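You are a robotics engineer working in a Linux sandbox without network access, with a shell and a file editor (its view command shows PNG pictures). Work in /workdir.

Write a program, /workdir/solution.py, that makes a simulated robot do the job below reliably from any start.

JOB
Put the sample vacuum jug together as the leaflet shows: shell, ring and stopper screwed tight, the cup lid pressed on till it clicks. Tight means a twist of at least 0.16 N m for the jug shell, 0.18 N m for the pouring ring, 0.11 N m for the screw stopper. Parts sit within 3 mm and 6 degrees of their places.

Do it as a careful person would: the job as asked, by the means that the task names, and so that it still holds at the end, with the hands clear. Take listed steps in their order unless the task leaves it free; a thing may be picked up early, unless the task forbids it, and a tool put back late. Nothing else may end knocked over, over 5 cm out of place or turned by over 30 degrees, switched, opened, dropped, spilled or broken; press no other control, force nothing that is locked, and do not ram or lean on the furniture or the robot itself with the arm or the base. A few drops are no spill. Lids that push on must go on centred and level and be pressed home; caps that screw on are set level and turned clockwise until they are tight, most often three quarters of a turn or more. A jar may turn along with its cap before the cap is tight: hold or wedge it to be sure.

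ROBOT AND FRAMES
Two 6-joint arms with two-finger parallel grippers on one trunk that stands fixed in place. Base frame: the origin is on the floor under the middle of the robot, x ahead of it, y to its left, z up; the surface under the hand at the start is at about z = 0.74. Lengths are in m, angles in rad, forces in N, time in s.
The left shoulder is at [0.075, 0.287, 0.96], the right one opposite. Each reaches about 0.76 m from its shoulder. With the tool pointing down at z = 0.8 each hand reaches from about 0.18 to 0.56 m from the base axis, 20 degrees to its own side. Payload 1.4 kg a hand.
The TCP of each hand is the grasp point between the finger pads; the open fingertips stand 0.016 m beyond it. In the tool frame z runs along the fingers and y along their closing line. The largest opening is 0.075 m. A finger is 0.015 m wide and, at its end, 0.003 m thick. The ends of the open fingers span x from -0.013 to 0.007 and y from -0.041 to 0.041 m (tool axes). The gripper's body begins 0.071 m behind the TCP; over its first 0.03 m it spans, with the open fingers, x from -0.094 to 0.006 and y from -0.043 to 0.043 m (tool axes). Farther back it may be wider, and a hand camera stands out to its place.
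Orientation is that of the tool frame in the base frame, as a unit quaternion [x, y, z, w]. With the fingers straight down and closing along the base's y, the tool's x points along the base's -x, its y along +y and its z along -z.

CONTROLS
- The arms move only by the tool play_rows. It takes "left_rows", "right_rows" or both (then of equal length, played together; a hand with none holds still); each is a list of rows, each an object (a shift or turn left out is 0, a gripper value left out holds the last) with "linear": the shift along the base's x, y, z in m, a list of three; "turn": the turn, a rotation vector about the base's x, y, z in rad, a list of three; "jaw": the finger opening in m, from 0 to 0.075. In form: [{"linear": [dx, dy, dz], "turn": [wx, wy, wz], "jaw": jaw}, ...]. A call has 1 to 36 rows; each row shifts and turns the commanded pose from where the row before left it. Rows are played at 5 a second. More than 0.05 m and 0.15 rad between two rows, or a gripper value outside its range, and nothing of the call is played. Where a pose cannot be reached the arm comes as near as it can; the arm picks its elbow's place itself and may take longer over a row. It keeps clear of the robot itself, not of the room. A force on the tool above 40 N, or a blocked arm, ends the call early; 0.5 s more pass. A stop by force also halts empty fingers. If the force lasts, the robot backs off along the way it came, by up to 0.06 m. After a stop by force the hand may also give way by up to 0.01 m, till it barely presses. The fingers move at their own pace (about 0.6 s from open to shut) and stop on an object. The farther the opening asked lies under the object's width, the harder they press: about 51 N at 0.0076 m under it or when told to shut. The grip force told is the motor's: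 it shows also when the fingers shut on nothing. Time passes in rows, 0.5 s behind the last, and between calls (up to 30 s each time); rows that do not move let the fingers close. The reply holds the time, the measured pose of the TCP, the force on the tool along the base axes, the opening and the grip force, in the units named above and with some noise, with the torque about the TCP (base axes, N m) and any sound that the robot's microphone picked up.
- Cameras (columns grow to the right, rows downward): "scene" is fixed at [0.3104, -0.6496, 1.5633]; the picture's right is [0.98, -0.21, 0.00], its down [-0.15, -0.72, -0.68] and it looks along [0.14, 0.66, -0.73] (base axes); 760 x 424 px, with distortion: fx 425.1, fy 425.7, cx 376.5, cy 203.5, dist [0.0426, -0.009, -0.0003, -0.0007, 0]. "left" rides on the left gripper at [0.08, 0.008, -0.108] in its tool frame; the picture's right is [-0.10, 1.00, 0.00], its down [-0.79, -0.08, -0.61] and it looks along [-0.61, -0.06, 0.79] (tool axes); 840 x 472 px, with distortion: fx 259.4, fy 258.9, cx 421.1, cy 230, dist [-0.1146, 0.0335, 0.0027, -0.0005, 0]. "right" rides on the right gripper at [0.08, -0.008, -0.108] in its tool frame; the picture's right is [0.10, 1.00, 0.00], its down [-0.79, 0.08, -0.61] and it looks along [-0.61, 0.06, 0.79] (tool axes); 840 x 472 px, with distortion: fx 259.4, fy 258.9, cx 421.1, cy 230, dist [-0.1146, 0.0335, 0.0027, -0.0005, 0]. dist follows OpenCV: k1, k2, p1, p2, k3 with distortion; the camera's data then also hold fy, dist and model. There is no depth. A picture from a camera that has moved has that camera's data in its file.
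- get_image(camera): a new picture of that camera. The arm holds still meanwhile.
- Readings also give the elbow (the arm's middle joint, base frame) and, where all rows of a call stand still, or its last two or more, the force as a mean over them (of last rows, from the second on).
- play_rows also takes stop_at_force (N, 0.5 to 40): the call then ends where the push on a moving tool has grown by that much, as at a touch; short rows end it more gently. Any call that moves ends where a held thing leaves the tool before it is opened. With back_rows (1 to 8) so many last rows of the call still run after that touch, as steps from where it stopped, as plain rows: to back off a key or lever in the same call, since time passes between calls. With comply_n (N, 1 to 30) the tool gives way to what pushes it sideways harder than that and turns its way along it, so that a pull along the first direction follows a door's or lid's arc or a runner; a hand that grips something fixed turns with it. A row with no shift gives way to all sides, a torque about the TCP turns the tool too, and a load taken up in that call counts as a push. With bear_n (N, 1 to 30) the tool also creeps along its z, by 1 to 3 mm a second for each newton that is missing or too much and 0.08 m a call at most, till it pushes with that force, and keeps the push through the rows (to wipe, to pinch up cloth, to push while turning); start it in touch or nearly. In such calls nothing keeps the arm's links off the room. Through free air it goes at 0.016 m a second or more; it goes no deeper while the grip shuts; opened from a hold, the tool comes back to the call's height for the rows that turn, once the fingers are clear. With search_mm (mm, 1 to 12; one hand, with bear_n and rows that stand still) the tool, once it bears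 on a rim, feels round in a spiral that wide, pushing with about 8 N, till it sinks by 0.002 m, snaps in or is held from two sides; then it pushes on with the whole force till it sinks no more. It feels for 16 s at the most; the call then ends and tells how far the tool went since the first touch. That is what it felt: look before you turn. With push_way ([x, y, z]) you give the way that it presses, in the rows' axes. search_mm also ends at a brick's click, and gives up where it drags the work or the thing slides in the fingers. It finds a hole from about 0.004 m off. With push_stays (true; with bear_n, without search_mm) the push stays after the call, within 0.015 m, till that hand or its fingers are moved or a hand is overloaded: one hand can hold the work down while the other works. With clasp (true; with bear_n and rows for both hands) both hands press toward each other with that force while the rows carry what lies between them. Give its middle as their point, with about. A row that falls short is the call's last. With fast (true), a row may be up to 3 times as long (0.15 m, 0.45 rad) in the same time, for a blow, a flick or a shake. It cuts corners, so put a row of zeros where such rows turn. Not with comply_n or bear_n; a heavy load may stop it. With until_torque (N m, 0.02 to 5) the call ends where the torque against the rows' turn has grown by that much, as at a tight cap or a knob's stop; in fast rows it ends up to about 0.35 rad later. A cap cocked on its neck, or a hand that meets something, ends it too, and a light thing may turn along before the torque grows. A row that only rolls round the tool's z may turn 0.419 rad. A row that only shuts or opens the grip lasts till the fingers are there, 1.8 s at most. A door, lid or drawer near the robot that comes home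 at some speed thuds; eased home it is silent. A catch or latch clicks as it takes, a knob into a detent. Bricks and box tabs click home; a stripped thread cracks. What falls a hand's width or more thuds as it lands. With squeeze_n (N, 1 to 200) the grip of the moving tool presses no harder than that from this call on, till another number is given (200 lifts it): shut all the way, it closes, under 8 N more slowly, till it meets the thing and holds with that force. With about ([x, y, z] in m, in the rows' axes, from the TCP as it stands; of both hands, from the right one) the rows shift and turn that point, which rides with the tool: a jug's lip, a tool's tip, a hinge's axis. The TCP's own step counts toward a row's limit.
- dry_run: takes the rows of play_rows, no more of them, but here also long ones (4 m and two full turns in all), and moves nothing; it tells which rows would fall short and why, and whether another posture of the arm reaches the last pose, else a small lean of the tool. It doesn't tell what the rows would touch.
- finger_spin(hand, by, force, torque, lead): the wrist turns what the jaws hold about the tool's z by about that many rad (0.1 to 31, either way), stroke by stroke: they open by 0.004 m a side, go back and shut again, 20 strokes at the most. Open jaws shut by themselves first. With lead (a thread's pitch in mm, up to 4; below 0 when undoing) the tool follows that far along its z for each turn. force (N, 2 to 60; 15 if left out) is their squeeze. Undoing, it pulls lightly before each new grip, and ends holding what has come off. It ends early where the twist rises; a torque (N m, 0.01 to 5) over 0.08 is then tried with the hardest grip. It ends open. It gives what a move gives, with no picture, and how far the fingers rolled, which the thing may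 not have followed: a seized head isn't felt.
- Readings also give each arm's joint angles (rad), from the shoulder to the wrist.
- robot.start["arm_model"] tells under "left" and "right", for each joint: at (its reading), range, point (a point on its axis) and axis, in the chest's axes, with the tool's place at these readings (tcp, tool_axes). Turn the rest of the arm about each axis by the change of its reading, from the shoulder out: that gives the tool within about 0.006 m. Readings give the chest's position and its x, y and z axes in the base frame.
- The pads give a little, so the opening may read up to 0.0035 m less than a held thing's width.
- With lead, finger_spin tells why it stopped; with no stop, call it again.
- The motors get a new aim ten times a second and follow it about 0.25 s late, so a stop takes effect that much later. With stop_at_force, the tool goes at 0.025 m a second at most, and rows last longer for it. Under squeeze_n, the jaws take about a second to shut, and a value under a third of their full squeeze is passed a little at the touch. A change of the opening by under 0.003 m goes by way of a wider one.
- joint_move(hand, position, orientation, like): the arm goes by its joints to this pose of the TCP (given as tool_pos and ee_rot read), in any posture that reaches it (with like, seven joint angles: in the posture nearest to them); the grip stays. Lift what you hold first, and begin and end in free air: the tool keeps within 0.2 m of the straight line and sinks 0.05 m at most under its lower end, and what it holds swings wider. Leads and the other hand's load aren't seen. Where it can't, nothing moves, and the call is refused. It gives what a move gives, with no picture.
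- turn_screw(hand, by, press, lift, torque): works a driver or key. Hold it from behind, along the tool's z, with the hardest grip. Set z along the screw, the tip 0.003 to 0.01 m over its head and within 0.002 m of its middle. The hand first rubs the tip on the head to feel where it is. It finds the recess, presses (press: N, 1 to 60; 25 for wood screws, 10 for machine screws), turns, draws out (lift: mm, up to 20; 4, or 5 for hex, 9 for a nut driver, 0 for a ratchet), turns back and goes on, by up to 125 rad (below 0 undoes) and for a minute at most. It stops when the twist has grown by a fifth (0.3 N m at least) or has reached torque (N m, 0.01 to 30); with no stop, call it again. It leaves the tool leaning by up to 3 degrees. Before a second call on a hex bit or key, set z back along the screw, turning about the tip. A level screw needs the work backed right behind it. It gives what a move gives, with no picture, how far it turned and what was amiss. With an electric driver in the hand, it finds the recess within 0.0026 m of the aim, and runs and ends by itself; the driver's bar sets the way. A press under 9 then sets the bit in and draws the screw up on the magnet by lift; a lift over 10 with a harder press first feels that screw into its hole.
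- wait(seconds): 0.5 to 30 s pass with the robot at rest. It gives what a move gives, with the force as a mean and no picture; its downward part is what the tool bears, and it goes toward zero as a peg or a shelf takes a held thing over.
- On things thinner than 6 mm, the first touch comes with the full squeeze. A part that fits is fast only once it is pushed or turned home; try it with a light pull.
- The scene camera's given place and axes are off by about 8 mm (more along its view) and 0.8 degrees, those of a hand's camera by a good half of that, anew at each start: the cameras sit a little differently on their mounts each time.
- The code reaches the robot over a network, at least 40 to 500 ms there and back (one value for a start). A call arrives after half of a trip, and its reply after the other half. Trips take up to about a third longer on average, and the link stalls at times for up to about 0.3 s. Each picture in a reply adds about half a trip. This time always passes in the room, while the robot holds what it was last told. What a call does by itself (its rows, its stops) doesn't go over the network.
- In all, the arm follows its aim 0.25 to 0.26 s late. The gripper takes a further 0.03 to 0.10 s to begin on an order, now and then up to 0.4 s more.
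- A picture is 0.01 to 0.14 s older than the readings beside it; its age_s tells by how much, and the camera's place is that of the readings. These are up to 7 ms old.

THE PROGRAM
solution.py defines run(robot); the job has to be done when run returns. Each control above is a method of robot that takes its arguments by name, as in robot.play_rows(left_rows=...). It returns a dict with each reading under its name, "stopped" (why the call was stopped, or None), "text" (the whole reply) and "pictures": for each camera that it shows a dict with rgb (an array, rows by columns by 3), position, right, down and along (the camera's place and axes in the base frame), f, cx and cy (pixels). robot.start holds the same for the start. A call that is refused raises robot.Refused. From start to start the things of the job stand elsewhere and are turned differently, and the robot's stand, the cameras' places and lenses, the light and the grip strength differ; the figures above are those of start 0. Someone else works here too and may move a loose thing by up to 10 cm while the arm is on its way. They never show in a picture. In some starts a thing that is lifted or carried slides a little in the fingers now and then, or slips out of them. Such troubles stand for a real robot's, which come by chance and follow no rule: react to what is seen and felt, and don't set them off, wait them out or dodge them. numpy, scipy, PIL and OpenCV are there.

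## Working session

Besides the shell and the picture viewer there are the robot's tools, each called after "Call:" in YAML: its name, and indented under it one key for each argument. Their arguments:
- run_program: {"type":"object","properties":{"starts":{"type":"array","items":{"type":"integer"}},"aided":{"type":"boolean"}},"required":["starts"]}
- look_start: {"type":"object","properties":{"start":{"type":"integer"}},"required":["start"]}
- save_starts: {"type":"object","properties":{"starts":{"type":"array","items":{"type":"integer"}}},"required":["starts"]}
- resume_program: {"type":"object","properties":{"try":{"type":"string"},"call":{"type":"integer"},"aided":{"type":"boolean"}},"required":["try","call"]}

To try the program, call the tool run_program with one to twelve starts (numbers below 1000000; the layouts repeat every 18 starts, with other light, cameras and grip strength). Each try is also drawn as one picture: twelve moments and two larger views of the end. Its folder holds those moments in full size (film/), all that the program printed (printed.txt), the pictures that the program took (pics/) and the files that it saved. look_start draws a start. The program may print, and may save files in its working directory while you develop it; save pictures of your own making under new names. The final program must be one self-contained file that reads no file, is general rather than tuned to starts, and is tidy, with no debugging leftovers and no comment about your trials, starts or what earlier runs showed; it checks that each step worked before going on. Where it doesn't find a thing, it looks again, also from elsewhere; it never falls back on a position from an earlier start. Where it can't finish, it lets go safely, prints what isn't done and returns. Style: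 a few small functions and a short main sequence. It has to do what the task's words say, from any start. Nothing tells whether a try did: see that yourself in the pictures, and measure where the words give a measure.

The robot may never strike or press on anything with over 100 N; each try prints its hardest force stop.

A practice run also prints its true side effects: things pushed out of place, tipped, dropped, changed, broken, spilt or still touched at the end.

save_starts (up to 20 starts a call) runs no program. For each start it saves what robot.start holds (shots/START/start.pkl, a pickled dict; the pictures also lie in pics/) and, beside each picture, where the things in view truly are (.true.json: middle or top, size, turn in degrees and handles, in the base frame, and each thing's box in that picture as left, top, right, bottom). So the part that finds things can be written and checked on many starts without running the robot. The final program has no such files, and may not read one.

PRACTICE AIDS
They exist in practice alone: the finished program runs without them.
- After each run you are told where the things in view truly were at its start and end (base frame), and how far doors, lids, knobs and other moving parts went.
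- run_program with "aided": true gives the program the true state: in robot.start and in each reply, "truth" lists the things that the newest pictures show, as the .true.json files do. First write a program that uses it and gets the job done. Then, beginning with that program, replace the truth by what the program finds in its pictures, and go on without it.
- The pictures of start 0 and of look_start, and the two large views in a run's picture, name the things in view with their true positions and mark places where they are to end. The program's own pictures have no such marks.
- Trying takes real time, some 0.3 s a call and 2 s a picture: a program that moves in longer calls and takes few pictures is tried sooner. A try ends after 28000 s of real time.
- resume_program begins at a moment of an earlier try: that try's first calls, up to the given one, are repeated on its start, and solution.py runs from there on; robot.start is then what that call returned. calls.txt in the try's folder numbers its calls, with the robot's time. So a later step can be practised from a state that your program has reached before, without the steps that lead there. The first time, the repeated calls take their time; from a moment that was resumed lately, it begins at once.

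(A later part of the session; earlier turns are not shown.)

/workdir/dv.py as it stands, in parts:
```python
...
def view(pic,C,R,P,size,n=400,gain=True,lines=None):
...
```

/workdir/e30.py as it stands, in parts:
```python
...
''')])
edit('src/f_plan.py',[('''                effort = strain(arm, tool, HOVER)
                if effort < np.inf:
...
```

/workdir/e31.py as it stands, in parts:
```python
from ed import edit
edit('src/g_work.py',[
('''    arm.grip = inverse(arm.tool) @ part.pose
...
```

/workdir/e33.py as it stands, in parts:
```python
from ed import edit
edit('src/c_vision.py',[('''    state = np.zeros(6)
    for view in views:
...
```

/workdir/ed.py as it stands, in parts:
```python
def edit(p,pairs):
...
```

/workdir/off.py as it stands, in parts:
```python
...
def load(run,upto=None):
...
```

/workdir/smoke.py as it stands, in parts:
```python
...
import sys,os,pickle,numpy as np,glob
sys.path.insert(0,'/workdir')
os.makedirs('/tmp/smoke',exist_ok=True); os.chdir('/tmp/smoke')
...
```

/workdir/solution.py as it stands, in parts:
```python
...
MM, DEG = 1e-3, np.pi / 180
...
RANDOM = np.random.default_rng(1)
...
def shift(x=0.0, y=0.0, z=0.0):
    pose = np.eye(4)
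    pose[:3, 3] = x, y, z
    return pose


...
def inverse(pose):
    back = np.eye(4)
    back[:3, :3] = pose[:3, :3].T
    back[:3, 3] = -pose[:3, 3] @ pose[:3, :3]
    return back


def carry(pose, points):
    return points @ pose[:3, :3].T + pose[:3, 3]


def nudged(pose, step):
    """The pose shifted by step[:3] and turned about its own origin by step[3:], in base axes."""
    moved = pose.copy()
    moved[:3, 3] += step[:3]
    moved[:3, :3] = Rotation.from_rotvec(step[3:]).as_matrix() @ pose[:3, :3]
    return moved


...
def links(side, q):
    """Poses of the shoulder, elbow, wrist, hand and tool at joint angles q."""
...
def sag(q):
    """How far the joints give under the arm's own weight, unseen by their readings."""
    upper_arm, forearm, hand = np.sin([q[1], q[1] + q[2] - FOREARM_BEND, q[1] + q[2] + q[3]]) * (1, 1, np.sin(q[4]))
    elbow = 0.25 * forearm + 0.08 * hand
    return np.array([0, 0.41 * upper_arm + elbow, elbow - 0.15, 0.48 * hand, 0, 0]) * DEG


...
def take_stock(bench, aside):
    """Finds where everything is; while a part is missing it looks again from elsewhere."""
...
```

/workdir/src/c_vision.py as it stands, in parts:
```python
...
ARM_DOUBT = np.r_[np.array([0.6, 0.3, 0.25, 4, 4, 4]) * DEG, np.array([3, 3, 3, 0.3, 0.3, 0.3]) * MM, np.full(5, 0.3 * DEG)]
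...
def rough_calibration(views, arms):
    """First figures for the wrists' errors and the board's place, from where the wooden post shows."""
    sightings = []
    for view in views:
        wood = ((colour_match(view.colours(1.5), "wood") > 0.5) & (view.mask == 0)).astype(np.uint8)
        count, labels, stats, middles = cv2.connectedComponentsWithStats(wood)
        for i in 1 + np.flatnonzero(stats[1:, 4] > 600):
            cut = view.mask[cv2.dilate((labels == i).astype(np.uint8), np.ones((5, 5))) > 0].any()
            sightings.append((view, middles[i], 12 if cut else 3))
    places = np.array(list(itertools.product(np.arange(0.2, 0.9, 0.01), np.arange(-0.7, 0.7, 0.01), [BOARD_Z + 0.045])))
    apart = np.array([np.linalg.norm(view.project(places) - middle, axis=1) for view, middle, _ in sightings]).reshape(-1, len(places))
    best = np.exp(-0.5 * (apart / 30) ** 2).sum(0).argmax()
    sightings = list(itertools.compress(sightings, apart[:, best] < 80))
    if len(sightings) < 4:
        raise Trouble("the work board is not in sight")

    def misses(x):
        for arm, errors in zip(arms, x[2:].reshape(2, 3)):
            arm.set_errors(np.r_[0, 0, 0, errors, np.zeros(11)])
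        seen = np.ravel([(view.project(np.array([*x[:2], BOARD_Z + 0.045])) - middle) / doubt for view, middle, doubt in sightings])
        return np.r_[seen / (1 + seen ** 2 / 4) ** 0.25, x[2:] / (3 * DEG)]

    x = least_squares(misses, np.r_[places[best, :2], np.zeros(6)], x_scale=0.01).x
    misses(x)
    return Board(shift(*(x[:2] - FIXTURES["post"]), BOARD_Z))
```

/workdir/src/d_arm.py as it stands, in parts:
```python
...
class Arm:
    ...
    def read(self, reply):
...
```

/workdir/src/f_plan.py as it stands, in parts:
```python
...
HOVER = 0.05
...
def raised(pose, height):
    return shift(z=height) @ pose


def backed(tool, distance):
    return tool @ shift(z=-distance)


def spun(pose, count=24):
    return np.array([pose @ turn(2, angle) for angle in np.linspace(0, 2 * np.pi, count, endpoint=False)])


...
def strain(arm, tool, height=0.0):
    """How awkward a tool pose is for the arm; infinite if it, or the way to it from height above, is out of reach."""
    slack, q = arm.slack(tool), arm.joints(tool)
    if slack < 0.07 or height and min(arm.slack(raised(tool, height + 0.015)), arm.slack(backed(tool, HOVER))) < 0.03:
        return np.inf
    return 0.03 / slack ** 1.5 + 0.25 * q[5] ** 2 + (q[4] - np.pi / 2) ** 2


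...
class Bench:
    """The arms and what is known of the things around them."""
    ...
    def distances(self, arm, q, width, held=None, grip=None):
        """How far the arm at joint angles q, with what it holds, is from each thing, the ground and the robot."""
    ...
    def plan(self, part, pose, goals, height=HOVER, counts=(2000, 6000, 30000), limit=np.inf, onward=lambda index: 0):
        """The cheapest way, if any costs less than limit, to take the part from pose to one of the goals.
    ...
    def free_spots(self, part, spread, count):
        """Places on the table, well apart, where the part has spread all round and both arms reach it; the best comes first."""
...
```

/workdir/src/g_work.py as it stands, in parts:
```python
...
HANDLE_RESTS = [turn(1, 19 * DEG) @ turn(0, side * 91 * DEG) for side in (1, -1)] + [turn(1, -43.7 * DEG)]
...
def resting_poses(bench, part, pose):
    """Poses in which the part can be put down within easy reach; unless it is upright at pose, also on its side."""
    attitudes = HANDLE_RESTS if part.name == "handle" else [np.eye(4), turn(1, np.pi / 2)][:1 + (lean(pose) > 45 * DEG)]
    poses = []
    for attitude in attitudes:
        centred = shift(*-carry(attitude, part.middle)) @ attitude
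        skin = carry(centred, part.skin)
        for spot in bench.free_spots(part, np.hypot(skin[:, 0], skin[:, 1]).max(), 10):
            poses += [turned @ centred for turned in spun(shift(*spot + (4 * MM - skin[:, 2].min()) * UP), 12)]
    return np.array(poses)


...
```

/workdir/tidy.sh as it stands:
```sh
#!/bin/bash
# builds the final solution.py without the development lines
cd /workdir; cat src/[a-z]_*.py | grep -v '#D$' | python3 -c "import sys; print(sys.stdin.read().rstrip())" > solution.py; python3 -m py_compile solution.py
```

```bash
cd /workdir && cat > e34.py <<'E'
from ed import edit
import re
def sub(path,pairs):
    s=open(path).read()
    for a,b in pairs:
        s,n=re.subn(a,b,s); assert n,(path,a)
    open(path,'w').write(s)
sub('src/f_plan.py',[(r'\bapart\(',r'room_between(')])
sub('src/g_work.py',[(r'\bplace\(',r'set_poses('),(r'\broll\(arm',r'circle(arm'),(r'attitudes = HANDLE_RESTS','rests = HANDLE_RESTS'),(r'for attitude in attitudes:','for attitude in rests:')])
edit('src/c_vision.py',[('count, labels, stats, middles','_, labels, stats, middles'),('- middle) / doubt for view, middle, doubt in sightings','- middle) / spread for view, middle, spread in sightings')])
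E
python3 e34.py && ./tidy.sh && python3 lint.py && awk 'length>140{print FILENAME":"FNR": "$0}' src/[a-z]_*.py | grep -v '#D$'
```

```text
unused top ['run']
unused attrs set()
long adjust 40
1843 lines; longest 151 12
[]
src/c_vision.py:7: FINGER_EDGE = np.array([(-39.9, 0.5, -28.3), (-6.7, -0.5, 14.3), (5.9, -0.2, 15.1), (6.7, 2.5, 14.8), (7.2, 7, -12.7), (7.5, 22.4, -50.2)]) * MM
src/c_vision.py:137:         return np.array([np.minimum(4 * cv2.distanceTransform((~edges | (np.abs((way - i + 4) % 8 - 4) > 0.9)).astype(np.uint8), cv2.DIST_L2, 3), 255)
src/c_vision.py:184:     return np.block([[axes, np.cross(axes.T, lever).T], [np.zeros((3, 3)), axes]]) * np.r_[np.ones(3) * shifts * MM, np.ones(3) * turns * DEG]
src/c_vision.py:197:     state = np.concatenate([arm.errors / ARM_DOUBT for arm in arms] + [view.wobble / view.doubt for view in views] + [np.zeros(6 * len(things))])
src/d_arm.py:38:         self.foot = shift(*(errors[6:9] + (links(self.side, home)[-1] - tilted @ links(self.side, home + errors[:6] + sag(home))[-1])[:3, 3])) @ tilted
src/e_find.py:77:             noise = RANDOM.normal(size=(len(picks), 6)) * RANDOM.uniform(0.3, 1, (len(picks), 1)) * (np.arange(len(picks)) % 30 > 0)[:, None] * blur
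src/e_find.py:79:         return [nudged(np.eye(4), np.r_[middle, way]) @ shift(*-self.part.middle) for middle, way in zip(middles[::30], turns[::30].as_rotvec())]
src/f_plan.py:143:         for way, held in [(backed(tool, d), None) for d in (0, 0.012, 0.028, HOVER)] + [(raised(tool, h), part) for h in np.arange(height, 0, -0.025)]:
src/f_plan.py:145:             least = min(least, *(distance for thing, distance in distances.items() if thing not in close or distance < 0 and thing is not held))
src/f_plan.py:210:             options.append((strain(arm, camera @ inverse(arm.mount)) / 2 + (down ** 2 + farther ** 2) / 2, bearing, camera @ inverse(arm.mount)))
src/f_plan.py:252:         vias = [start + (goal - start) * RANDOM.uniform() + spread * RANDOM.normal((0, -0.4, -0.6, 0, 0, 0)) for spread in np.linspace(0.1, 0.8, 2000)]
src/g_work.py:5: SEATS = {"cushion": ("base", 3.3, 5, 2.5), "liner": ("base", 11.7, 5, 3), "seal": ("liner", 124.6, 35, 5), "shell": ("base", 9.5, 12.5, 9.4),
```

```bash
cd /workdir && cat > e35.py <<'E'
from ed import edit
edit('src/c_vision.py',[
('(6.7, 2.5, 14.8), (7.2, 7, -12.7)','\n                        (6.7, 2.5, 14.8), (7.2, 7, -12.7)'),
('(5.9, -0.2, 15.1), \n','(5.9, -0.2, 15.1),\n'),
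('''        return np.array([np.minimum(4 * cv2.distanceTransform((~edges | (np.abs((way - i + 4) % 8 - 4) > 0.9)).astype(np.uint8), cv2.DIST_L2, 3), 255)
                         for i in range(8)]).astype(np.uint8)''','''        blanks = [(~edges | (np.abs((way - i + 4) % 8 - 4) > 0.9)).astype(np.uint8) for i in range(8)]
        return np.array([np.minimum(4 * cv2.distanceTransform(blank, cv2.DIST_L2, 3), 255) for blank in blanks]).astype(np.uint8)'''),
('''    return np.block([[axes, np.cross(axes.T, lever).T], [np.zeros((3, 3)), axes]]) * np.r_[np.ones(3) * shifts * MM, np.ones(3) * turns * DEG]''',
 '''    sizes = np.r_[np.ones(3) * shifts * MM, np.ones(3) * turns * DEG]
    return np.block([[axes, np.cross(axes.T, lever).T], [np.zeros((3, 3)), axes]]) * sizes'''),
('''    state = np.concatenate([arm.errors / ARM_DOUBT for arm in arms] + [view.wobble / view.doubt for view in views] + [np.zeros(6 * len(things))])''',
 '''    state = np.concatenate([arm.errors / ARM_DOUBT for arm in arms] + [view.wobble / view.doubt for view in views]
                           + [np.zeros(6 * len(things))])'''),
])
edit('src/d_arm.py',[('''        self.foot = shift(*(errors[6:9] + (links(self.side, home)[-1] - tilted @ links(self.side, home + errors[:6] + sag(home))[-1])[:3, 3])) @ tilted''',
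'''        drift = (tilted @ links(self.side, home + errors[:6] + sag(home))[-1] - links(self.side, home)[-1])[:3, 3]
        self.foot = shift(*(errors[6:9] - drift)) @ tilted''')])
edit('src/e_find.py',[('''            noise = RANDOM.normal(size=(len(picks), 6)) * RANDOM.uniform(0.3, 1, (len(picks), 1)) * (np.arange(len(picks)) % 30 > 0)[:, None] * blur
''','''            noise = RANDOM.normal(size=(len(picks), 6)) * RANDOM.uniform(0.3, 1, (len(picks), 1)) * blur
            noise[::30] = 0
'''),
('''        return [nudged(np.eye(4), np.r_[middle, way]) @ shift(*-self.part.middle) for middle, way in zip(middles[::30], turns[::30].as_rotvec())]''',
'''        return [nudged(np.eye(4), step) @ shift(*-self.part.middle) for step in np.c_[middles, turns.as_rotvec()][::30]]''')])
edit('src/f_plan.py',[('''        for way, held in [(backed(tool, d), None) for d in (0, 0.012, 0.028, HOVER)] + [(raised(tool, h), part) for h in np.arange(height, 0, -0.025)]:
''','''        approach = [(backed(tool, distance), None) for distance in (0, 0.012, 0.028, HOVER)]
        for way, held in approach + [(raised(tool, lift), part) for lift in np.arange(height, 0, -0.025)]:
'''),
('''            least = min(least, *(distance for thing, distance in distances.items() if thing not in close or distance < 0 and thing is not held))''',
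'''            least = min(least, *(room for thing, room in distances.items() if thing not in close or room < 0 and thing is not held))'''),
('''            options.append((strain(arm, camera @ inverse(arm.mount)) / 2 + (down ** 2 + farther ** 2) / 2, bearing, camera @ inverse(arm.mount)))''',
'''            tool = camera @ inverse(arm.mount)
            options.append(((strain(arm, tool) + down ** 2 + farther ** 2) / 2, bearing, tool))'''),
('''RANDOM.normal((0, -0.4, -0.6, 0, 0, 0)) for spread in np.linspace(0.1, 0.8, 2000)]''','''RANDOM.normal((0, -0.4, -0.6, 0, 0, 0))
                for spread in np.linspace(0.1, 0.8, 2000)]'''),
])
edit('src/g_work.py',[('''"seal": ("liner", 124.6, 35, 5), "shell": ("base", 9.5, 12.5, 9.4),
         "handle": ("shell", 139.5, 28.5, 5), "ring": ("shell", 152, 16, 11.5), "stopper"''','''"seal": ("liner", 124.6, 35, 5),
         "shell": ("base", 9.5, 12.5, 9.4), "handle": ("shell", 139.5, 28.5, 5), "ring": ("shell", 152, 16, 11.5),
         "stopper"''')])
E
python3 e35.py && ./tidy.sh && python3 lint.py && cat > t89.py <<'E'
# replays the first recorded calls of a run through the tidy file; checks the found poses against the truth
import sys,pickle,numpy as np,importlib.util
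spec=importlib.util.spec_from_file_location('S','/workdir/solution.py'); S=importlib.util.module_from_spec(spec); spec.loader.exec_module(S)
NAMES={'rubber cushion':'cushion','silvered glass liner':'liner','neck seal':'seal','jug handle':'handle','jug shell':'shell','pouring ring':'ring','screw stopper':'stopper','cup lid':'cup','jug base':'base'}
for run in sys.argv[1:]:
    start,calls=pickle.load(open(f'/workdir/runs/{run}/rec.pkl','rb')); truth={}
    class R:
        Refused=KeyError
        def __init__(s): s.start=start; s.i=0
        def __getattr__(s,n):
            def f(**k):
                name,kk,r=calls[s.i]; s.i+=1; assert name==n,(name,n)
                for t in r.get('truth') or []: truth[NAMES.get(t['name'])]=t
                return r
            return f
    b=S.Bench(R()); S.take_stock(b,0)
    print(run,b.robot.i,{n:round(float(np.linalg.norm(S.carry(p.pose,p.middle)-truth[n]['centre']))*1e3,1) for n,p in b.parts.items()})
    w=b.plan(b.parts['base'],b.parts['base'].pose,[pose for spot in b.free_spots(b.parts['base'],0.051,1) for pose in S.spun(S.shift(*spot))]); print(w.cost)
E
OMP_NUM_THREADS=1 timeout 500 python3 t89.py 023_start114 023_start127 & (cp solution.py /tmp/tidy.py; mkdir -p /tmp/sm; cat solution.py src/dev.py full.py > /tmp/sm/solution.py; sed "s#sys.path.insert(0,'/workdir')#sys.path.insert(0,'/tmp/sm')#" smoke.py > /tmp/sm/smoke.py; cd /tmp/sm; export OMP_NUM_THREADS=1; python3 smoke.py 020_start91 360 4 shell_fast; python3 smoke.py 016_start40 860 4 stopper_fast; python3 smoke.py 016_start40 123 4 cushion_on) 2>&1 | cut -c1-160; wait
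```

```text
unused top ['run']
unused attrs set()
long adjust 41
long route 33
1852 lines; longest 140 0
[]
EXC
17
    raise Trouble(f"the {part.name} does not come tight")
solution.Trouble: the ring does not come tight


EXC
17
    raise Trouble(f"the {part.name} does not click")
solution.Trouble: the cup does not click


EXC
17
    raise Trouble(f"the {part.name} does not come tight")
solution.Trouble: the shell does not come tight


023_start114 32 {'shell': 0.8, 'base': 0.4, 'cushion': 0.8, 'cup': 0.8, 'liner': 0.4, 'ring': 0.7, 'stopper': 0.5, 'handle': 1.4, 'seal': 0.7}
0.2940070940853111
023_start127 32 {'shell': 1.2, 'base': 0.7, 'cushion': 0.7, 'cup': 1.6, 'liner': 0.3, 'ring': 1.8, 'stopper': 1.8, 'handle': 2.5, 'seal': 1.3}
0.35549028577541486
```

```bash
cd /workdir && cp solution.py tidy_v1.py && cp -r src src_v1
```

```text
(no output)
```

Call:
run_program:
  starts: [125,126,128,129,130,131,132,133,134,135,136,138]

```text
start 125: the program ran to its end; ended at 1256 s after 885 calls; force stops 0; side effects: none; picture: runs/024_start125/film.png
truly, at the start (base frame, m): rubber cushion middle [0.39, 0.01, 0.754], turned -135.0 degrees; silvered glass liner middle [0.401, 0.242, 0.829], turned -145.0 degrees; neck seal middle [0.441, 0.141, 0.755], turned -163.0 degrees; jug handle middle [0.616, -0.268, 0.763], turned -139.0 degrees; jug shell middle [0.521, 0.435, 0.833], turned -6.0 degrees; pouring ring middle [0.271, -0.25, 0.755], turned 163.0 degrees; screw stopper middle [0.61, -0.046, 0.772], turned -103.0 degrees; cup lid middle [0.466, -0.329, 0.766], turned -171.0 degrees; tea towel middle [0.323, -0.497, 0.78], its own corners [[0.295, -0.464, 0.745], [0.418, -0.542, 0.745], [0.387, -0.458, 0.745], [0.222, -0.471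, 0.745]], 17% lying open; blue towel tub middle [0.34, -0.515, 0.767], turned -90.0 degrees; jug base middle [0.505, 0.02, 0.76], turned -90.0 degrees; grey work board middle [0.555, 0.02, 0.8], turned -90.0 degrees
truly, at the end (base frame, m): jug handle middle [0.239, -0.003, 0.851], turned 167.0 degrees; jug shell middle [0.266, -0.009, 0.834], turned 2.0 degrees; pouring ring middle [0.266, -0.009, 0.917], turned 73.0 degrees; screw stopper middle [0.266, -0.009, 0.925], turned -108.0 degrees; cup lid middle [0.266, -0.009, 0.939], turned -126.0 degrees; tea towel middle [0.323, -0.497, 0.78], its own corners [[0.295, -0.464, 0.745], [0.418, -0.542, 0.745], [0.387, -0.458, 0.745], [0.222, -0.471, 0.745]], 17% lying open; blue towel tub middle [0.34, -0.515, 0.767], turned -90.0 degrees
Trouble: the fingers have not shut on the seal.
The jug is put together.

start 126: the program ran to its end; ended at 1679 s after 990 calls; force stops 0; side effects: none; picture: runs/024_start126/film.png
truly, at the start (base frame, m): rubber cushion middle [0.316, 0.157, 0.746], turned 92.0 degrees; silvered glass liner middle [0.602, 0.075, 0.829], turned 104.0 degrees; neck seal middle [0.351, -0.019, 0.746], turned 163.0 degrees; jug handle middle [0.682, -0.24, 0.767], turned 129.0 degrees; jug shell middle [0.532, 0.28, 0.833], turned 169.0 degrees; pouring ring middle [0.455, -0.227, 0.764], turned 115.0 degrees; screw stopper middle [0.581, -0.375, 0.772], turned -136.0 degrees; cup lid middle [0.296, -0.117, 0.757], turned 98.0 degrees; jug base middle [0.505, -0.08, 0.76], turned -90.0 degrees; grey work board middle [0.555, -0.08, 0.8], turned -90.0 degrees
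truly, at the end (base frame, m): jug handle middle [0.295, 0.063, 0.851], turned 23.0 degrees; jug shell middle [0.27, 0.052, 0.834], turned -163.0 degrees; pouring ring middle [0.27, 0.052, 0.917], turned 127.0 degrees; cup lid middle [0.27, 0.052, 0.939], turned 114.0 degrees; tea towel middle [0.323, -0.597, 0.78], its own corners [[0.295, -0.564, 0.745], [0.418, -0.642, 0.745], [0.387, -0.558, 0.745], [0.222, -0.571, 0.745]], 17% lying open; blue towel tub middle [0.34, -0.615, 0.767], turned -90.0 degrees
Trouble: the left arm was stopped: stopped in row 1 (left hand): the held thing left the tool; the commanded pose is now the measured one.
Trouble: the left arm was stopped: stopped in row 1 (left hand): the held thing left the tool; the commanded pose is now the measured one.
The jug is put together.

start 128: the program ran to its end; ended at 1281 s after 900 calls; force stops 0; side effects: none; picture: runs/024_start128/film.png
truly, at the start (base frame, m): rubber cushion middle [0.472, 0.086, 0.755], turned -90.0 degrees; silvered glass liner middle [0.583, 0.174, 0.829], turned -35.0 degrees; neck seal middle [0.281, -0.058, 0.746], turned -73.0 degrees; jug handle middle [0.605, -0.312, 0.763], turned 49.0 degrees; jug shell middle [0.402, 0.377, 0.829], turned 15.0 degrees; pouring ring middle [0.371, -0.336, 0.76], turned 179.0 degrees; screw stopper middle [0.496, -0.203, 0.772], turned -178.0 degrees; cup lid middle [0.552, -0.414, 0.766], turned 1.0 degrees; tea towel middle [0.323, -0.597, 0.78], its own corners [[0.295, -0.564, 0.745], [0.418, -0.642, 0.745], [0.387, -0.558, 0.745], [0.222, -0.571, 0.745]], 17% lying open; blue towel tub middle [0.34, -0.615, 0.767], turned -90.0 degrees; jug base middle [0.505, -0.08, 0.76], turned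 -90.0 degrees; grey work board middle [0.555, -0.08, 0.8], turned -90.0 degrees
truly, at the end (base frame, m): jug handle middle [0.264, 0.095, 0.851], turned 114.0 degrees; jug shell middle [0.276, 0.07, 0.834], turned 14.0 degrees; pouring ring middle [0.276, 0.07, 0.917], turned -173.0 degrees; cup lid middle [0.276, 0.07, 0.939], turned 46.0 degrees; tea towel middle [0.323, -0.597, 0.78], its own corners [[0.295, -0.564, 0.745], [0.418, -0.642, 0.745], [0.387, -0.558, 0.745], [0.222, -0.571, 0.745]], 17% lying open; blue towel tub middle [0.34, -0.615, 0.767], turned -90.0 degrees
Trouble: the shell is not where it was.
The jug is put together.

start 129: the program ran to its end; ended at 1291 s after 837 calls; force stops 0; side effects: none; picture: runs/024_start129/film.png
truly, at the start (base frame, m): rubber cushion middle [0.371, 0.208, 0.751], turned 79.0 degrees; silvered glass liner middle [0.537, 0.324, 0.829], turned 47.0 degrees; neck seal middle [0.548, 0.152, 0.755], turned 160.0 degrees; jug handle middle [0.524, -0.342, 0.763], turned -27.0 degrees; jug shell middle [0.364, 0.337, 0.83], turned -27.0 degrees; pouring ring middle [0.633, -0.065, 0.764], turned -15.0 degrees; screw stopper middle [0.217, -0.268, 0.763], turned 52.0 degrees; cup lid middle [0.303, -0.202, 0.757], turned 27.0 degrees; jug base middle [0.505, -0.03, 0.76], turned -90.0 degrees; grey work board middle [0.555, -0.03, 0.8], turned -90.0 degrees
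truly, at the end (base frame, m): silvered glass liner middle [0.274, -0.028, 0.832], turned -137.0 degrees; jug handle middle [0.29, -0.051, 0.851], turned -54.0 degrees; jug shell middle [0.274, -0.029, 0.834], turned -16.0 degrees; pouring ring middle [0.274, -0.029, 0.917], turned -47.0 degrees; screw stopper middle [0.274, -0.029, 0.925], turned -121.0 degrees; cup lid middle [0.274, -0.029, 0.939], turned 57.0 degrees; tea towel middle [0.323, -0.547, 0.78], its own corners [[0.295, -0.514, 0.745], [0.418, -0.592, 0.745], [0.387, -0.508, 0.745], [0.222, -0.521, 0.745]], 17% lying open; blue towel tub middle [0.34, -0.565, 0.767], turned -90.0 degrees
Trouble: the handle is not where it was.
The jug is put together.

start 130: the program ran to its end; ended at 1215 s after 817 calls; force stops 0; side effects: none; picture: runs/024_start130/film.png
truly, at the start (base frame, m): rubber cushion middle [0.583, 0.043, 0.755], turned 131.0 degrees; silvered glass liner middle [0.627, -0.112, 0.829], turned 111.0 degrees; neck seal middle [0.48, 0.131, 0.755], turned -60.0 degrees; jug handle middle [0.674, -0.301, 0.761], turned -153.0 degrees; jug shell middle [0.364, 0.286, 0.83], turned -65.0 degrees; pouring ring middle [0.572, -0.437, 0.764], turned -34.0 degrees; screw stopper middle [0.34, -0.134, 0.763], turned 36.0 degrees; cup lid middle [0.37, -0.481, 0.762], turned -80.0 degrees; tea towel middle [0.323, -0.597, 0.78], its own corners [[0.295, -0.564, 0.745], [0.418, -0.642, 0.745], [0.387, -0.558, 0.745], [0.222, -0.571, 0.745]], 17% lying open; blue towel tub middle [0.34, -0.615, 0.767], turned -90.0 degrees; jug base middle [0.505, -0.08, 0.76], turned -90.0 degrees; grey work board middle [0.555, -0.08, 0.8], turned -90.0 degrees
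truly, at the end (base frame, m): jug handle middle [0.258, 0.01, 0.851], turned 168.0 degrees; jug shell middle [0.285, 0.004, 0.834], turned -56.0 degrees; pouring ring middle [0.285, 0.004, 0.917], turned -67.0 degrees; cup lid middle [0.285, 0.004, 0.939], turned 71.0 degrees; tea towel middle [0.323, -0.597, 0.78], its own corners [[0.295, -0.564, 0.745], [0.418, -0.642, 0.745], [0.387, -0.558, 0.745], [0.222, -0.571, 0.745]], 17% lying open; blue towel tub middle [0.34, -0.615, 0.767], turned -90.0 degrees
The jug is put together.

start 131: the program ran to its end; ended at 1234 s after 945 calls; force stops 0; side effects: none; picture: runs/024_start131/film.png
truly, at the start (base frame, m): rubber cushion middle [0.458, 0.325, 0.755], turned -73.0 degrees; silvered glass liner middle [0.573, 0.404, 0.829], turned -92.0 degrees; neck seal middle [0.403, 0.054, 0.755], turned -40.0 degrees; jug handle middle [0.681, 0.084, 0.768], turned -130.0 degrees; jug shell middle [0.45, 0.685, 0.83], turned 180.0 degrees; pouring ring middle [0.291, 0.215, 0.755], turned -158.0 degrees; screw stopper middle [0.493, -0.009, 0.772], turned 140.0 degrees; cup lid middle [0.512, -0.186, 0.766], turned 151.0 degrees; tea towel middle [0.323, -0.297, 0.78], its own corners [[0.295, -0.264, 0.745], [0.418, -0.342, 0.745], [0.387, -0.258, 0.745], [0.222, -0.271, 0.745]], 17% lying open; blue towel tub middle [0.34, -0.315, 0.767], turned -90.0 degrees; jug base middle [0.505, 0.22, 0.76], turned -90.0 degrees; grey work board middle [0.555, 0.22, 0.8], turned -90.0 degrees
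truly, at the end (base frame, m): silvered glass liner middle [0.282, -0.019, 0.832], turned 67.0 degrees; jug handle middle [0.254, -0.013, 0.851], turned 167.0 degrees; jug shell middle [0.28, -0.019, 0.834], turned 144.0 degrees; pouring ring middle [0.28, -0.019, 0.917], turned 149.0 degrees; screw stopper middle [0.28, -0.019, 0.925], turned 136.0 degrees; cup lid middle [0.28, -0.019, 0.939], turned -164.0 degrees; tea towel middle [0.323, -0.297, 0.78], its own corners [[0.295, -0.264, 0.745], [0.418, -0.342, 0.745], [0.387, -0.258, 0.745], [0.222, -0.271, 0.745]], 17% lying open; blue towel tub middle [0.34, -0.315, 0.767], turned -90.0 degrees
The jug is put together.

start 132: the program ran to its end; ended at 1855 s after 949 calls; force stops 0; side effects: none; picture: runs/024_start132/film.png
truly, at the start (base frame, m): rubber cushion middle [0.403, -0.054, 0.755], turned -19.0 degrees; silvered glass liner middle [0.266, 0.266, 0.779], turned -91.0 degrees; neck seal middle [0.39, -0.138, 0.754], turned -125.0 degrees; jug handle middle [0.603, -0.419, 0.763], turned 117.0 degrees; jug shell middle [0.534, 0.328, 0.833], turned 20.0 degrees; pouring ring middle [0.318, -0.246, 0.755], turned -160.0 degrees; screw stopper middle [0.473, -0.341, 0.772], turned 83.0 degrees; cup lid middle [0.452, -0.243, 0.766], turned 135.0 degrees; tea towel middle [0.323, -0.597, 0.78], its own corners [[0.295, -0.564, 0.745], [0.418, -0.642, 0.745], [0.387, -0.558, 0.745], [0.222, -0.571, 0.745]], 17% lying open; blue towel tub middle [0.34, -0.615, 0.767], turned -90.0 degrees; jug base middle [0.505, -0.08, 0.76], turned -90.0 degrees; grey work board middle [0.555, -0.08, 0.8], turned -90.0 degrees
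truly, at the end (base frame, m): jug handle middle [0.265, 0.005, 0.851], turned 177.0 degrees; jug shell middle [0.292, 0.004, 0.834], turned -11.0 degrees; pouring ring middle [0.292, 0.004, 0.917], turned 120.0 degrees; cup lid middle [0.292, 0.004, 0.939], turned 179.0 degrees; tea towel middle [0.323, -0.597, 0.78], its own corners [[0.295, -0.564, 0.745], [0.418, -0.642, 0.745], [0.387, -0.558, 0.745], [0.222, -0.571, 0.745]], 17% lying open; blue towel tub middle [0.34, -0.615, 0.767], turned -90.0 degrees
Trouble: the liner has not stayed where it was put.
Trouble: the stopper is not where it was.
The jug is put together.

start 133: the program ran to its end; ended at 1291 s after 835 calls; force stops 0; side effects: none; picture: runs/024_start133/film.png
truly, at the start (base frame, m): rubber cushion middle [0.503, 0.443, 0.755], turned 50.0 degrees; silvered glass liner middle [0.604, 0.383, 0.829], turned -171.0 degrees; neck seal middle [0.52, -0.104, 0.755], turned 11.0 degrees; jug handle middle [0.63, -0.086, 0.763], turned 77.0 degrees; jug shell middle [0.47, 0.638, 0.833], turned -143.0 degrees; pouring ring middle [0.356, 0.331, 0.755], turned 169.0 degrees; screw stopper middle [0.383, 0.196, 0.763], turned 46.0 degrees; cup lid middle [0.476, 0.07, 0.766], turned 170.0 degrees; tea towel middle [0.373, -0.247, 0.78], its own corners [[0.345, -0.214, 0.745], [0.468, -0.292, 0.745], [0.437, -0.208, 0.745], [0.272, -0.221, 0.745]], 17% lying open; blue towel tub middle [0.39, -0.265, 0.767], turned -90.0 degrees; jug base middle [0.555, 0.27, 0.76], turned -90.0 degrees; grey work board middle [0.605, 0.27, 0.8], turned -90.0 degrees
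truly, at the end (base frame, m): jug handle middle [0.285, -0.038, 0.851], turned -85.0 degrees; jug shell middle [0.282, -0.01, 0.834], turned 173.0 degrees; pouring ring middle [0.282, -0.01, 0.917], turned -7.0 degrees; cup lid middle [0.282, -0.01, 0.939], turned 140.0 degrees; tea towel middle [0.373, -0.247, 0.78], its own corners [[0.345, -0.214, 0.745], [0.468, -0.292, 0.745], [0.437, -0.208, 0.745], [0.272, -0.221, 0.745]], 17% lying open; blue towel tub middle [0.39, -0.265, 0.767], turned -90.0 degrees
Trouble: the handle is not where it was.
The jug is put together.

start 134: the program ran to its end; ended at 1370 s after 859 calls; force stops 0; side effects: none; picture: runs/024_start134/film.png
truly, at the start (base frame, m): rubber cushion middle [0.379, -0.031, 0.746], turned 137.0 degrees; silvered glass liner middle [0.524, 0.19, 0.829], turned 54.0 degrees; neck seal middle [0.496, -0.17, 0.755], turned -70.0 degrees; jug handle middle [0.706, -0.205, 0.773], turned -63.0 degrees; jug shell middle [0.468, 0.473, 0.829], turned -25.0 degrees; pouring ring middle [0.574, -0.342, 0.764], turned -37.0 degrees; screw stopper middle [0.386, -0.143, 0.763], turned -163.0 degrees; cup lid middle [0.339, -0.302, 0.757], turned 149.0 degrees; jug base middle [0.555, 0.02, 0.76], turned -90.0 degrees; grey work board middle [0.605, 0.02, 0.8], turned -90.0 degrees; tea towel middle [0.373, -0.497, 0.78], its own corners [[0.345, -0.464, 0.745], [0.468, -0.542, 0.745], [0.437, -0.458, 0.745], [0.272, -0.471, 0.745]], 17% lying open
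truly, at the end (base frame, m): jug handle middle [0.234, 0.035, 0.851], turned 160.0 degrees; jug shell middle [0.261, 0.025, 0.834], turned -28.0 degrees; pouring ring middle [0.261, 0.025, 0.917], turned -43.0 degrees; cup lid middle [0.261, 0.025, 0.939], turned -151.0 degrees; tea towel middle [0.373, -0.497, 0.78], its own corners [[0.345, -0.464, 0.745], [0.468, -0.542, 0.745], [0.437, -0.458, 0.745], [0.272, -0.471, 0.745]], 17% lying open; blue towel tub middle [0.39, -0.515, 0.767], turned -90.0 degrees
Trouble: the seal is not where it was.
The jug is put together.

start 135: the program ran to its end; ended at 1475 s after 898 calls; force stops 0; side effects: none; picture: runs/024_start135/film.png
truly, at the start (base frame, m): rubber cushion middle [0.527, 0.304, 0.755], turned 31.0 degrees; silvered glass liner middle [0.323, 0.346, 0.82], turned 126.0 degrees; neck seal middle [0.316, 0.079, 0.746], turned -134.0 degrees; jug handle middle [0.567, -0.197, 0.763], turned 67.0 degrees; jug shell middle [0.581, 0.585, 0.833], turned 158.0 degrees; pouring ring middle [0.518, 0.02, 0.764], turned -95.0 degrees; screw stopper middle [0.388, 0.223, 0.763], turned -175.0 degrees; cup lid middle [0.446, -0.177, 0.766], turned 151.0 degrees; tea towel middle [0.373, -0.347, 0.78], its own corners [[0.345, -0.314, 0.745], [0.468, -0.392, 0.745], [0.437, -0.308, 0.745], [0.272, -0.321, 0.745]], 17% lying open; blue towel tub middle [0.39, -0.365, 0.767], turned -90.0 degrees; jug base middle [0.555, 0.17, 0.76], turned -90.0 degrees
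truly, at the end (base frame, m): jug handle middle [0.264, -0.07, 0.851], turned -102.0 degrees; jug shell middle [0.269, -0.042, 0.834], turned 127.0 degrees; pouring ring middle [0.269, -0.042, 0.917], turned 145.0 degrees; screw stopper middle [0.269, -0.042, 0.925], turned 94.0 degrees; cup lid middle [0.269, -0.042, 0.939], turned 175.0 degrees; tea towel middle [0.373, -0.347, 0.78], its own corners [[0.345, -0.314, 0.745], [0.468, -0.392, 0.745], [0.437, -0.308, 0.745], [0.272, -0.321, 0.745]], 17% lying open; blue towel tub middle [0.39, -0.365, 0.767], turned -90.0 degrees
Trouble: the handle is not where it was.
Trouble: the right arm was stopped: stopped in row 8 (right hand): the held thing left the tool; the commanded pose is now the measured one.
The jug is put together.

start 136: the program ran to its end; ended at 1347 s after 860 calls; force stops 0; side effects: none; picture: runs/024_start136/film.png
truly, at the start (base frame, m): rubber cushion middle [0.257, 0.192, 0.746], turned 140.0 degrees; silvered glass liner middle [0.457, 0.23, 0.829], turned 175.0 degrees; neck seal middle [0.575, 0.053, 0.755], turned 23.0 degrees; jug handle middle [0.532, -0.416, 0.763], turned -17.0 degrees; jug shell middle [0.397, 0.376, 0.829], turned 57.0 degrees; pouring ring middle [0.374, -0.144, 0.76], turned -35.0 degrees; screw stopper middle [0.645, -0.196, 0.772], turned 159.0 degrees; cup lid middle [0.283, -0.355, 0.757], turned -178.0 degrees; jug base middle [0.505, -0.08, 0.76], turned -90.0 degrees; grey work board middle [0.555, -0.08, 0.8], turned -90.0 degrees
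truly, at the end (base frame, m): jug handle middle [0.281, -0.036, 0.851], turned -58.0 degrees; jug shell middle [0.266, -0.013, 0.834], turned 38.0 degrees; pouring ring middle [0.266, -0.013, 0.917], turned -96.0 degrees; screw stopper middle [0.266, -0.013, 0.925], turned -177.0 degrees; cup lid middle [0.266, -0.013, 0.939], turned -148.0 degrees; tea towel middle [0.323, -0.597, 0.78], its own corners [[0.295, -0.564, 0.745], [0.418, -0.642, 0.745], [0.387, -0.558, 0.745], [0.222, -0.571, 0.745]], 17% lying open; blue towel tub middle [0.34, -0.615, 0.767], turned -90.0 degrees
Trouble: the handle is not where it was.
The jug is put together.

start 138: the program ran to its end; ended at 1540 s after 929 calls; force stops 0; side effects: none; picture: runs/024_start138/film.png
truly, at the start (base frame, m): rubber cushion middle [0.37, 0.209, 0.751], turned 59.0 degrees; silvered glass liner middle [0.49, 0.599, 0.779], turned 2.0 degrees; neck seal middle [0.403, -0.027, 0.755], turned -89.0 degrees; jug handle middle [0.635, -0.157, 0.771], turned 72.0 degrees; jug shell middle [0.58, 0.285, 0.833], turned -13.0 degrees; pouring ring middle [0.425, -0.253, 0.764], turned -62.0 degrees; screw stopper middle [0.455, -0.384, 0.772], turned -45.0 degrees; cup lid middle [0.565, -0.312, 0.766], turned -76.0 degrees; tea towel middle [0.323, -0.497, 0.78], its own corners [[0.295, -0.464, 0.745], [0.418, -0.542, 0.745], [0.387, -0.458, 0.745], [0.222, -0.471, 0.745]], 17% lying open; blue towel tub middle [0.34, -0.515, 0.767], turned -90.0 degrees; jug base middle [0.505, 0.02, 0.76], turned -90.0 degrees; grey work board middle [0.555, 0.02, 0.8], turned -90.0 degrees
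truly, at the end (base frame, m): jug handle middle [0.287, -0.033, 0.851], turned -79.0 degrees; jug shell middle [0.281, -0.006, 0.834], turned -24.0 degrees; pouring ring middle [0.281, -0.006, 0.917], turned -99.0 degrees; screw stopper middle [0.281, -0.006, 0.925], turned 45.0 degrees; cup lid middle [0.281, -0.006, 0.939], turned -16.0 degrees; tea towel middle [0.323, -0.497, 0.78], its own corners [[0.295, -0.464, 0.745], [0.418, -0.542, 0.745], [0.387, -0.458, 0.745], [0.222, -0.471, 0.745]], 17% lying open; blue towel tub middle [0.34, -0.515, 0.767], turned -90.0 degrees
Trouble: the left arm was stopped: stopped in row 5 (left hand): the held thing left the tool; the commanded pose is now the measured one.
The jug is put together.
```

```bash
cd /workdir; ls runs/024_start125 runs/024_start125/film; cat > t90.py <<'E'
import pickle,glob,numpy as np
N={'rubber cushion':'cushion','silvered glass liner':'liner','neck seal':'seal','jug handle':'handle','jug shell':'shell','pouring ring':'ring','screw stopper':'stopper','cup lid':'cup','jug base':'base'}
for run in sorted(glob.glob('runs/02[23]_start*')):
    start,calls=pickle.load(open(run+'/rec.pkl','rb')); last={}
    for i,(n,k,r) in enumerate(calls):
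        t={N[x['name']]:x for x in r.get('truth') or [] if x['name'] in N}
        ref=t.get('base') or t.get('shell')
        for name,x in t.items():
            if ref and name in('cushion','liner','seal','stopper','handle'):
                d=(np.array(x['centre'])-ref['centre'])*1e3
                last[name]=(i,round(float(np.hypot(*d[:2])),1),round(x['centre'][2]*1e3),x['tilt'])
    print(run[5:],len(calls),last)
E
python3 t90.py
```

```text
runs/024_start125:
calls.txt
film
film.png
pics
printed.txt
solution.py

runs/024_start125/film:
00_0s.png
01_41s.png
02_97s.png
03_137s.png
04_199s.png
05_279s.png
06_377s.png
07_534s.png
08_747s.png
09_969s.png
10_1075s.png
11_1256s.png
022_start102 875 {'cushion': (874, 0.0, 750, 0), 'liner': (695, 1.0, 832, 0), 'seal': (874, 0.0, 883, 0), 'handle': (874, 29.0, 851, 0), 'stopper': (874, 0.0, 925, 0)}
022_start103 928 {'cushion': (927, 0.0, 750, 0), 'liner': (927, 1.0, 832, 0), 'seal': (927, 1.0, 883, 0), 'handle': (927, 28.0, 851, 0), 'stopper': (927, 0.0, 925, 0)}
022_start104 948 {'cushion': (947, 0.0, 750, 0), 'liner': (947, 1.0, 832, 0), 'seal': (947, 0.0, 883, 0), 'handle': (947, 28.0, 851, 0), 'stopper': (947, 0.0, 925, 0)}
022_start105 825 {'cushion': (824, 0.0, 750, 0), 'liner': (824, 1.0, 832, 0), 'seal': (824, 1.0, 883, 0), 'handle': (824, 28.0, 851, 0), 'stopper': (824, 0.0, 925, 0)}
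022_start106 1014 {'cushion': (1013, 1.0, 750, 0), 'liner': (1013, 1.4, 832, 0), 'seal': (1013, 1.4, 883, 0), 'handle': (1013, 27.0, 851, 0), 'stopper': (1013, 0.0, 925, 0)}
022_start107 838 {'cushion': (837, 0.0, 750, 0), 'liner': (837, 1.0, 832, 0), 'seal': (837, 1.0, 883, 0), 'handle': (837, 28.2, 851, 0), 'stopper': (837, 0.0, 925, 0)}
022_start108 1070 {'cushion': (399, 0.0, 750, 0), 'liner': (1069, 0.0, 832, 0), 'seal': (1069, 0.0, 883, 0), 'handle': (1069, 27.7, 851, 0), 'stopper': (1069, 0.0, 925, 0)}
022_start109 422 {'cushion': (421, 0.0, 750, 0), 'liner': (421, 1.4, 832, 0), 'seal': (421, 1.0, 883, 0), 'handle': (421, 301.8, 762, 90), 'stopper': (421, 208.0, 763, 0)}
022_start110 802 {'cushion': (801, 0.0, 750, 0), 'liner': (801, 0.0, 832, 0), 'seal': (801, 0.0, 883, 0), 'handle': (801, 27.3, 851, 0), 'stopper': (801, 0.0, 925, 0)}
022_start111 878 {'cushion': (877, 1.0, 750, 0), 'liner': (877, 0.0, 832, 0), 'seal': (877, 0.0, 883, 0), 'handle': (877, 28.0, 851, 0), 'stopper': (877, 0.0, 925, 0)}
022_start112 1173 {'cushion': (1172, 1.0, 750, 0), 'liner': (1172, 1.4, 832, 0), 'seal': (1172, 1.0, 883, 0), 'handle': (1172, 26.9, 851, 0), 'stopper': (1172, 0.0, 925, 0)}
022_start113 819 {'cushion': (818, 1.4, 750, 0), 'liner': (818, 1.0, 832, 0), 'seal': (818, 1.0, 883, 0), 'handle': (818, 27.1, 851, 0), 'stopper': (818, 0.0, 925, 0)}
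023_start114 891 {'cushion': (890, 0.0, 750, 0), 'liner': (890, 1.0, 832, 0), 'seal': (890, 0.0, 883, 0), 'handle': (890, 28.8, 851, 0), 'stopper': (890, 0.0, 925, 0)}
023_start115 828 {'cushion': (827, 1.0, 750, 0), 'liner': (827, 0.0, 832, 0), 'seal': (827, 0.0, 883, 0), 'handle': (827, 27.7, 851, 0), 'stopper': (827, 0.0, 925, 0)}
023_start116 994 {'cushion': (993, 0.0, 750, 0), 'liner': (993, 1.0, 832, 0), 'seal': (993, 0.0, 883, 0), 'handle': (993, 28.0, 851, 0), 'stopper': (993, 0.0, 925, 0)}
023_start117 851 {'cushion': (850, 0.0, 750, 0), 'liner': (850, 1.0, 832, 0), 'seal': (850, 1.0, 883, 0), 'handle': (850, 27.9, 851, 0), 'stopper': (850, 0.0, 925, 0)}
023_start118 943 {'cushion': (942, 1.0, 750, 0), 'liner': (942, 2.0, 832, 0), 'seal': (942, 1.0, 883, 0), 'handle': (942, 28.0, 851, 0), 'stopper': (942, 0.0, 925, 0)}
023_start119 816 {'cushion': (815, 1.0, 750, 0), 'liner': (815, 2.0, 832, 0), 'seal': (815, 1.0, 883, 0), 'handle': (815, 28.2, 851, 0), 'stopper': (815, 0.0, 925, 0)}
023_start120 894 {'cushion': (893, 0.0, 750, 0), 'liner': (893, 0.0, 832, 0), 'seal': (893, 0.0, 883, 0), 'handle': (893, 28.3, 851, 0), 'stopper': (893, 0.0, 925, 0)}
023_start121 929 {'cushion': (928, 1.0, 750, 0), 'liner': (928, 1.0, 832, 0), 'seal': (928, 1.0, 883, 0), 'handle': (928, 26.9, 851, 0), 'stopper': (928, 0.0, 925, 0)}
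023_start122 913 {'cushion': (912, 0.0, 750, 0), 'liner': (912, 1.4, 832, 0), 'seal': (912, 1.0, 883, 0), 'handle': (912, 27.3, 851, 0), 'stopper': (912, 0.0, 925, 0)}
023_start123 847 {'cushion': (846, 1.0, 750, 0), 'liner': (846, 1.4, 832, 0), 'seal': (846, 1.0, 883, 0), 'handle': (846, 28.1, 851, 0), 'stopper': (846, 0.0, 925, 0)}
023_start124 864 {'cushion': (863, 0.0, 750, 0), 'liner': (863, 1.4, 832, 0), 'seal': (863, 1.0, 883, 0), 'handle': (863, 28.2, 851, 0), 'stopper': (863, 0.0, 925, 0)}
023_start127 1051 {'cushion': (1050, 1.0, 750, 0), 'liner': (1050, 1.0, 832, 0), 'seal': (1050, 1.0, 883, 0), 'handle': (1050, 26.4, 851, 0), 'stopper': (1050, 0.0, 925, 0)}
```

View /workdir/runs/024_start132/film.png

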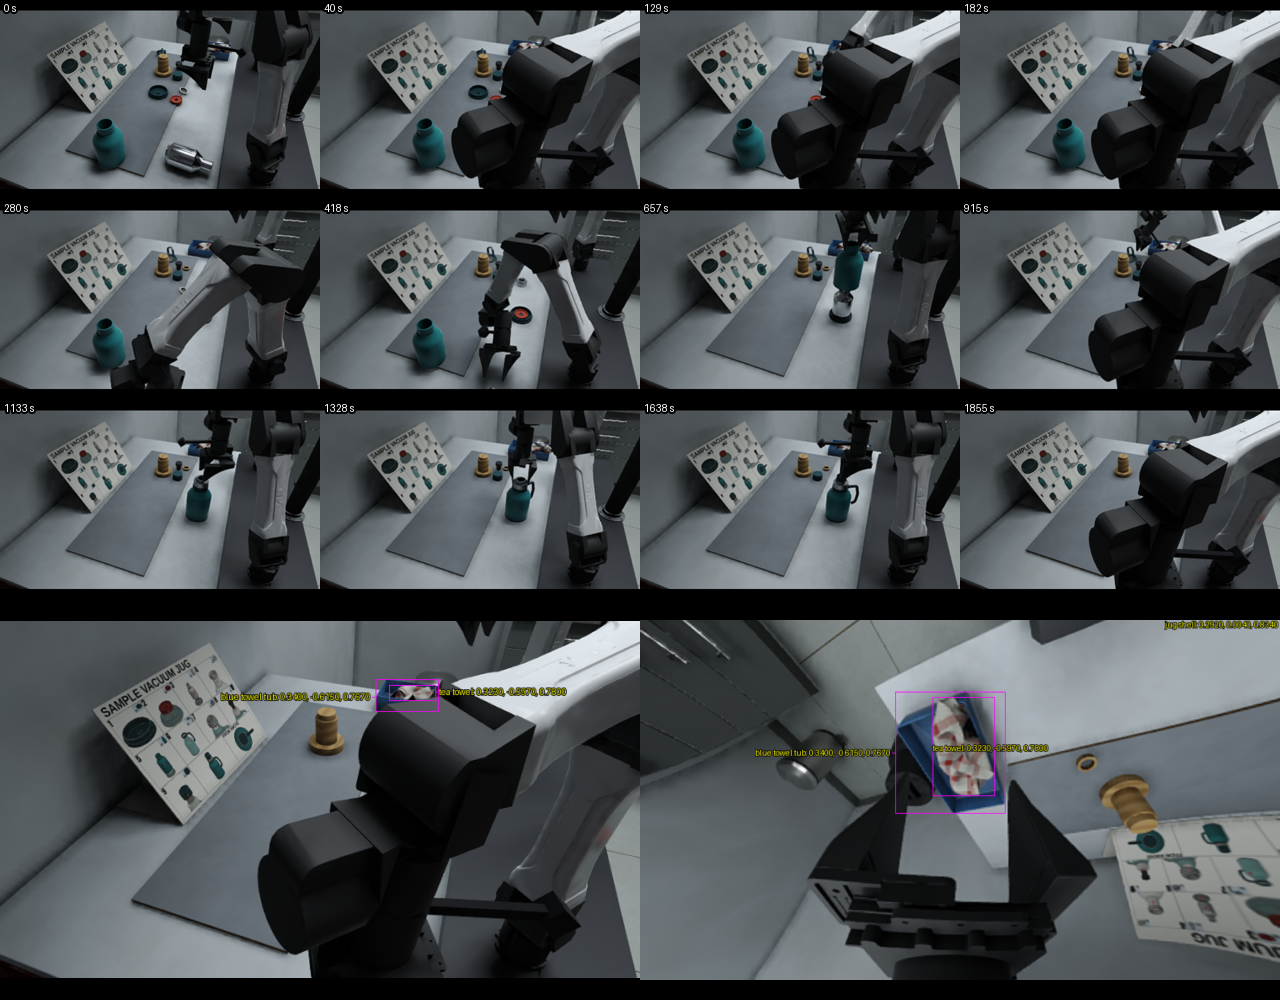

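```bash
cd /workdir && ls runs/024_start125/pics | tail -4; tail -5 runs/024_start125/calls.txt; cat runs/024_start132/printed.txt; python3 - <<'E'
import glob,cv2,numpy as np
ims=[]
for r in sorted(glob.glob('/workdir/runs/024_start*')):
    f=sorted(glob.glob(r+'/pics/*.png')+glob.glob(r+'/pics/*.jpg'),key=lambda p:int(p.split('/')[-1].split('_')[0]))[-1]
    im=cv2.imread(f)[0:400,220:620].copy(); im=np.clip(im*(110/np.median(im[:200])),0,255).astype('uint8'); cv2.putText(im,r[-3:],(5,25),0,0.9,(0,255,255),2); ims.append(im)
cv2.imwrite('/workdir/v.png',np.vstack([np.hstack(ims[i:i+4]) for i in range(0,12,4)]))
E
```

```text
928_right.json
928_right.png
937_right.json
937_right.png
881 1245.6 s play_rows
882 1246.6 s play_rows
883 1248.8 s play_rows
884 1248.8 s get_image
885 1256.0 s play_rows
Trouble: the liner has not stayed where it was put.
Trouble: the stopper is not where it was.
The jug is put together.
```

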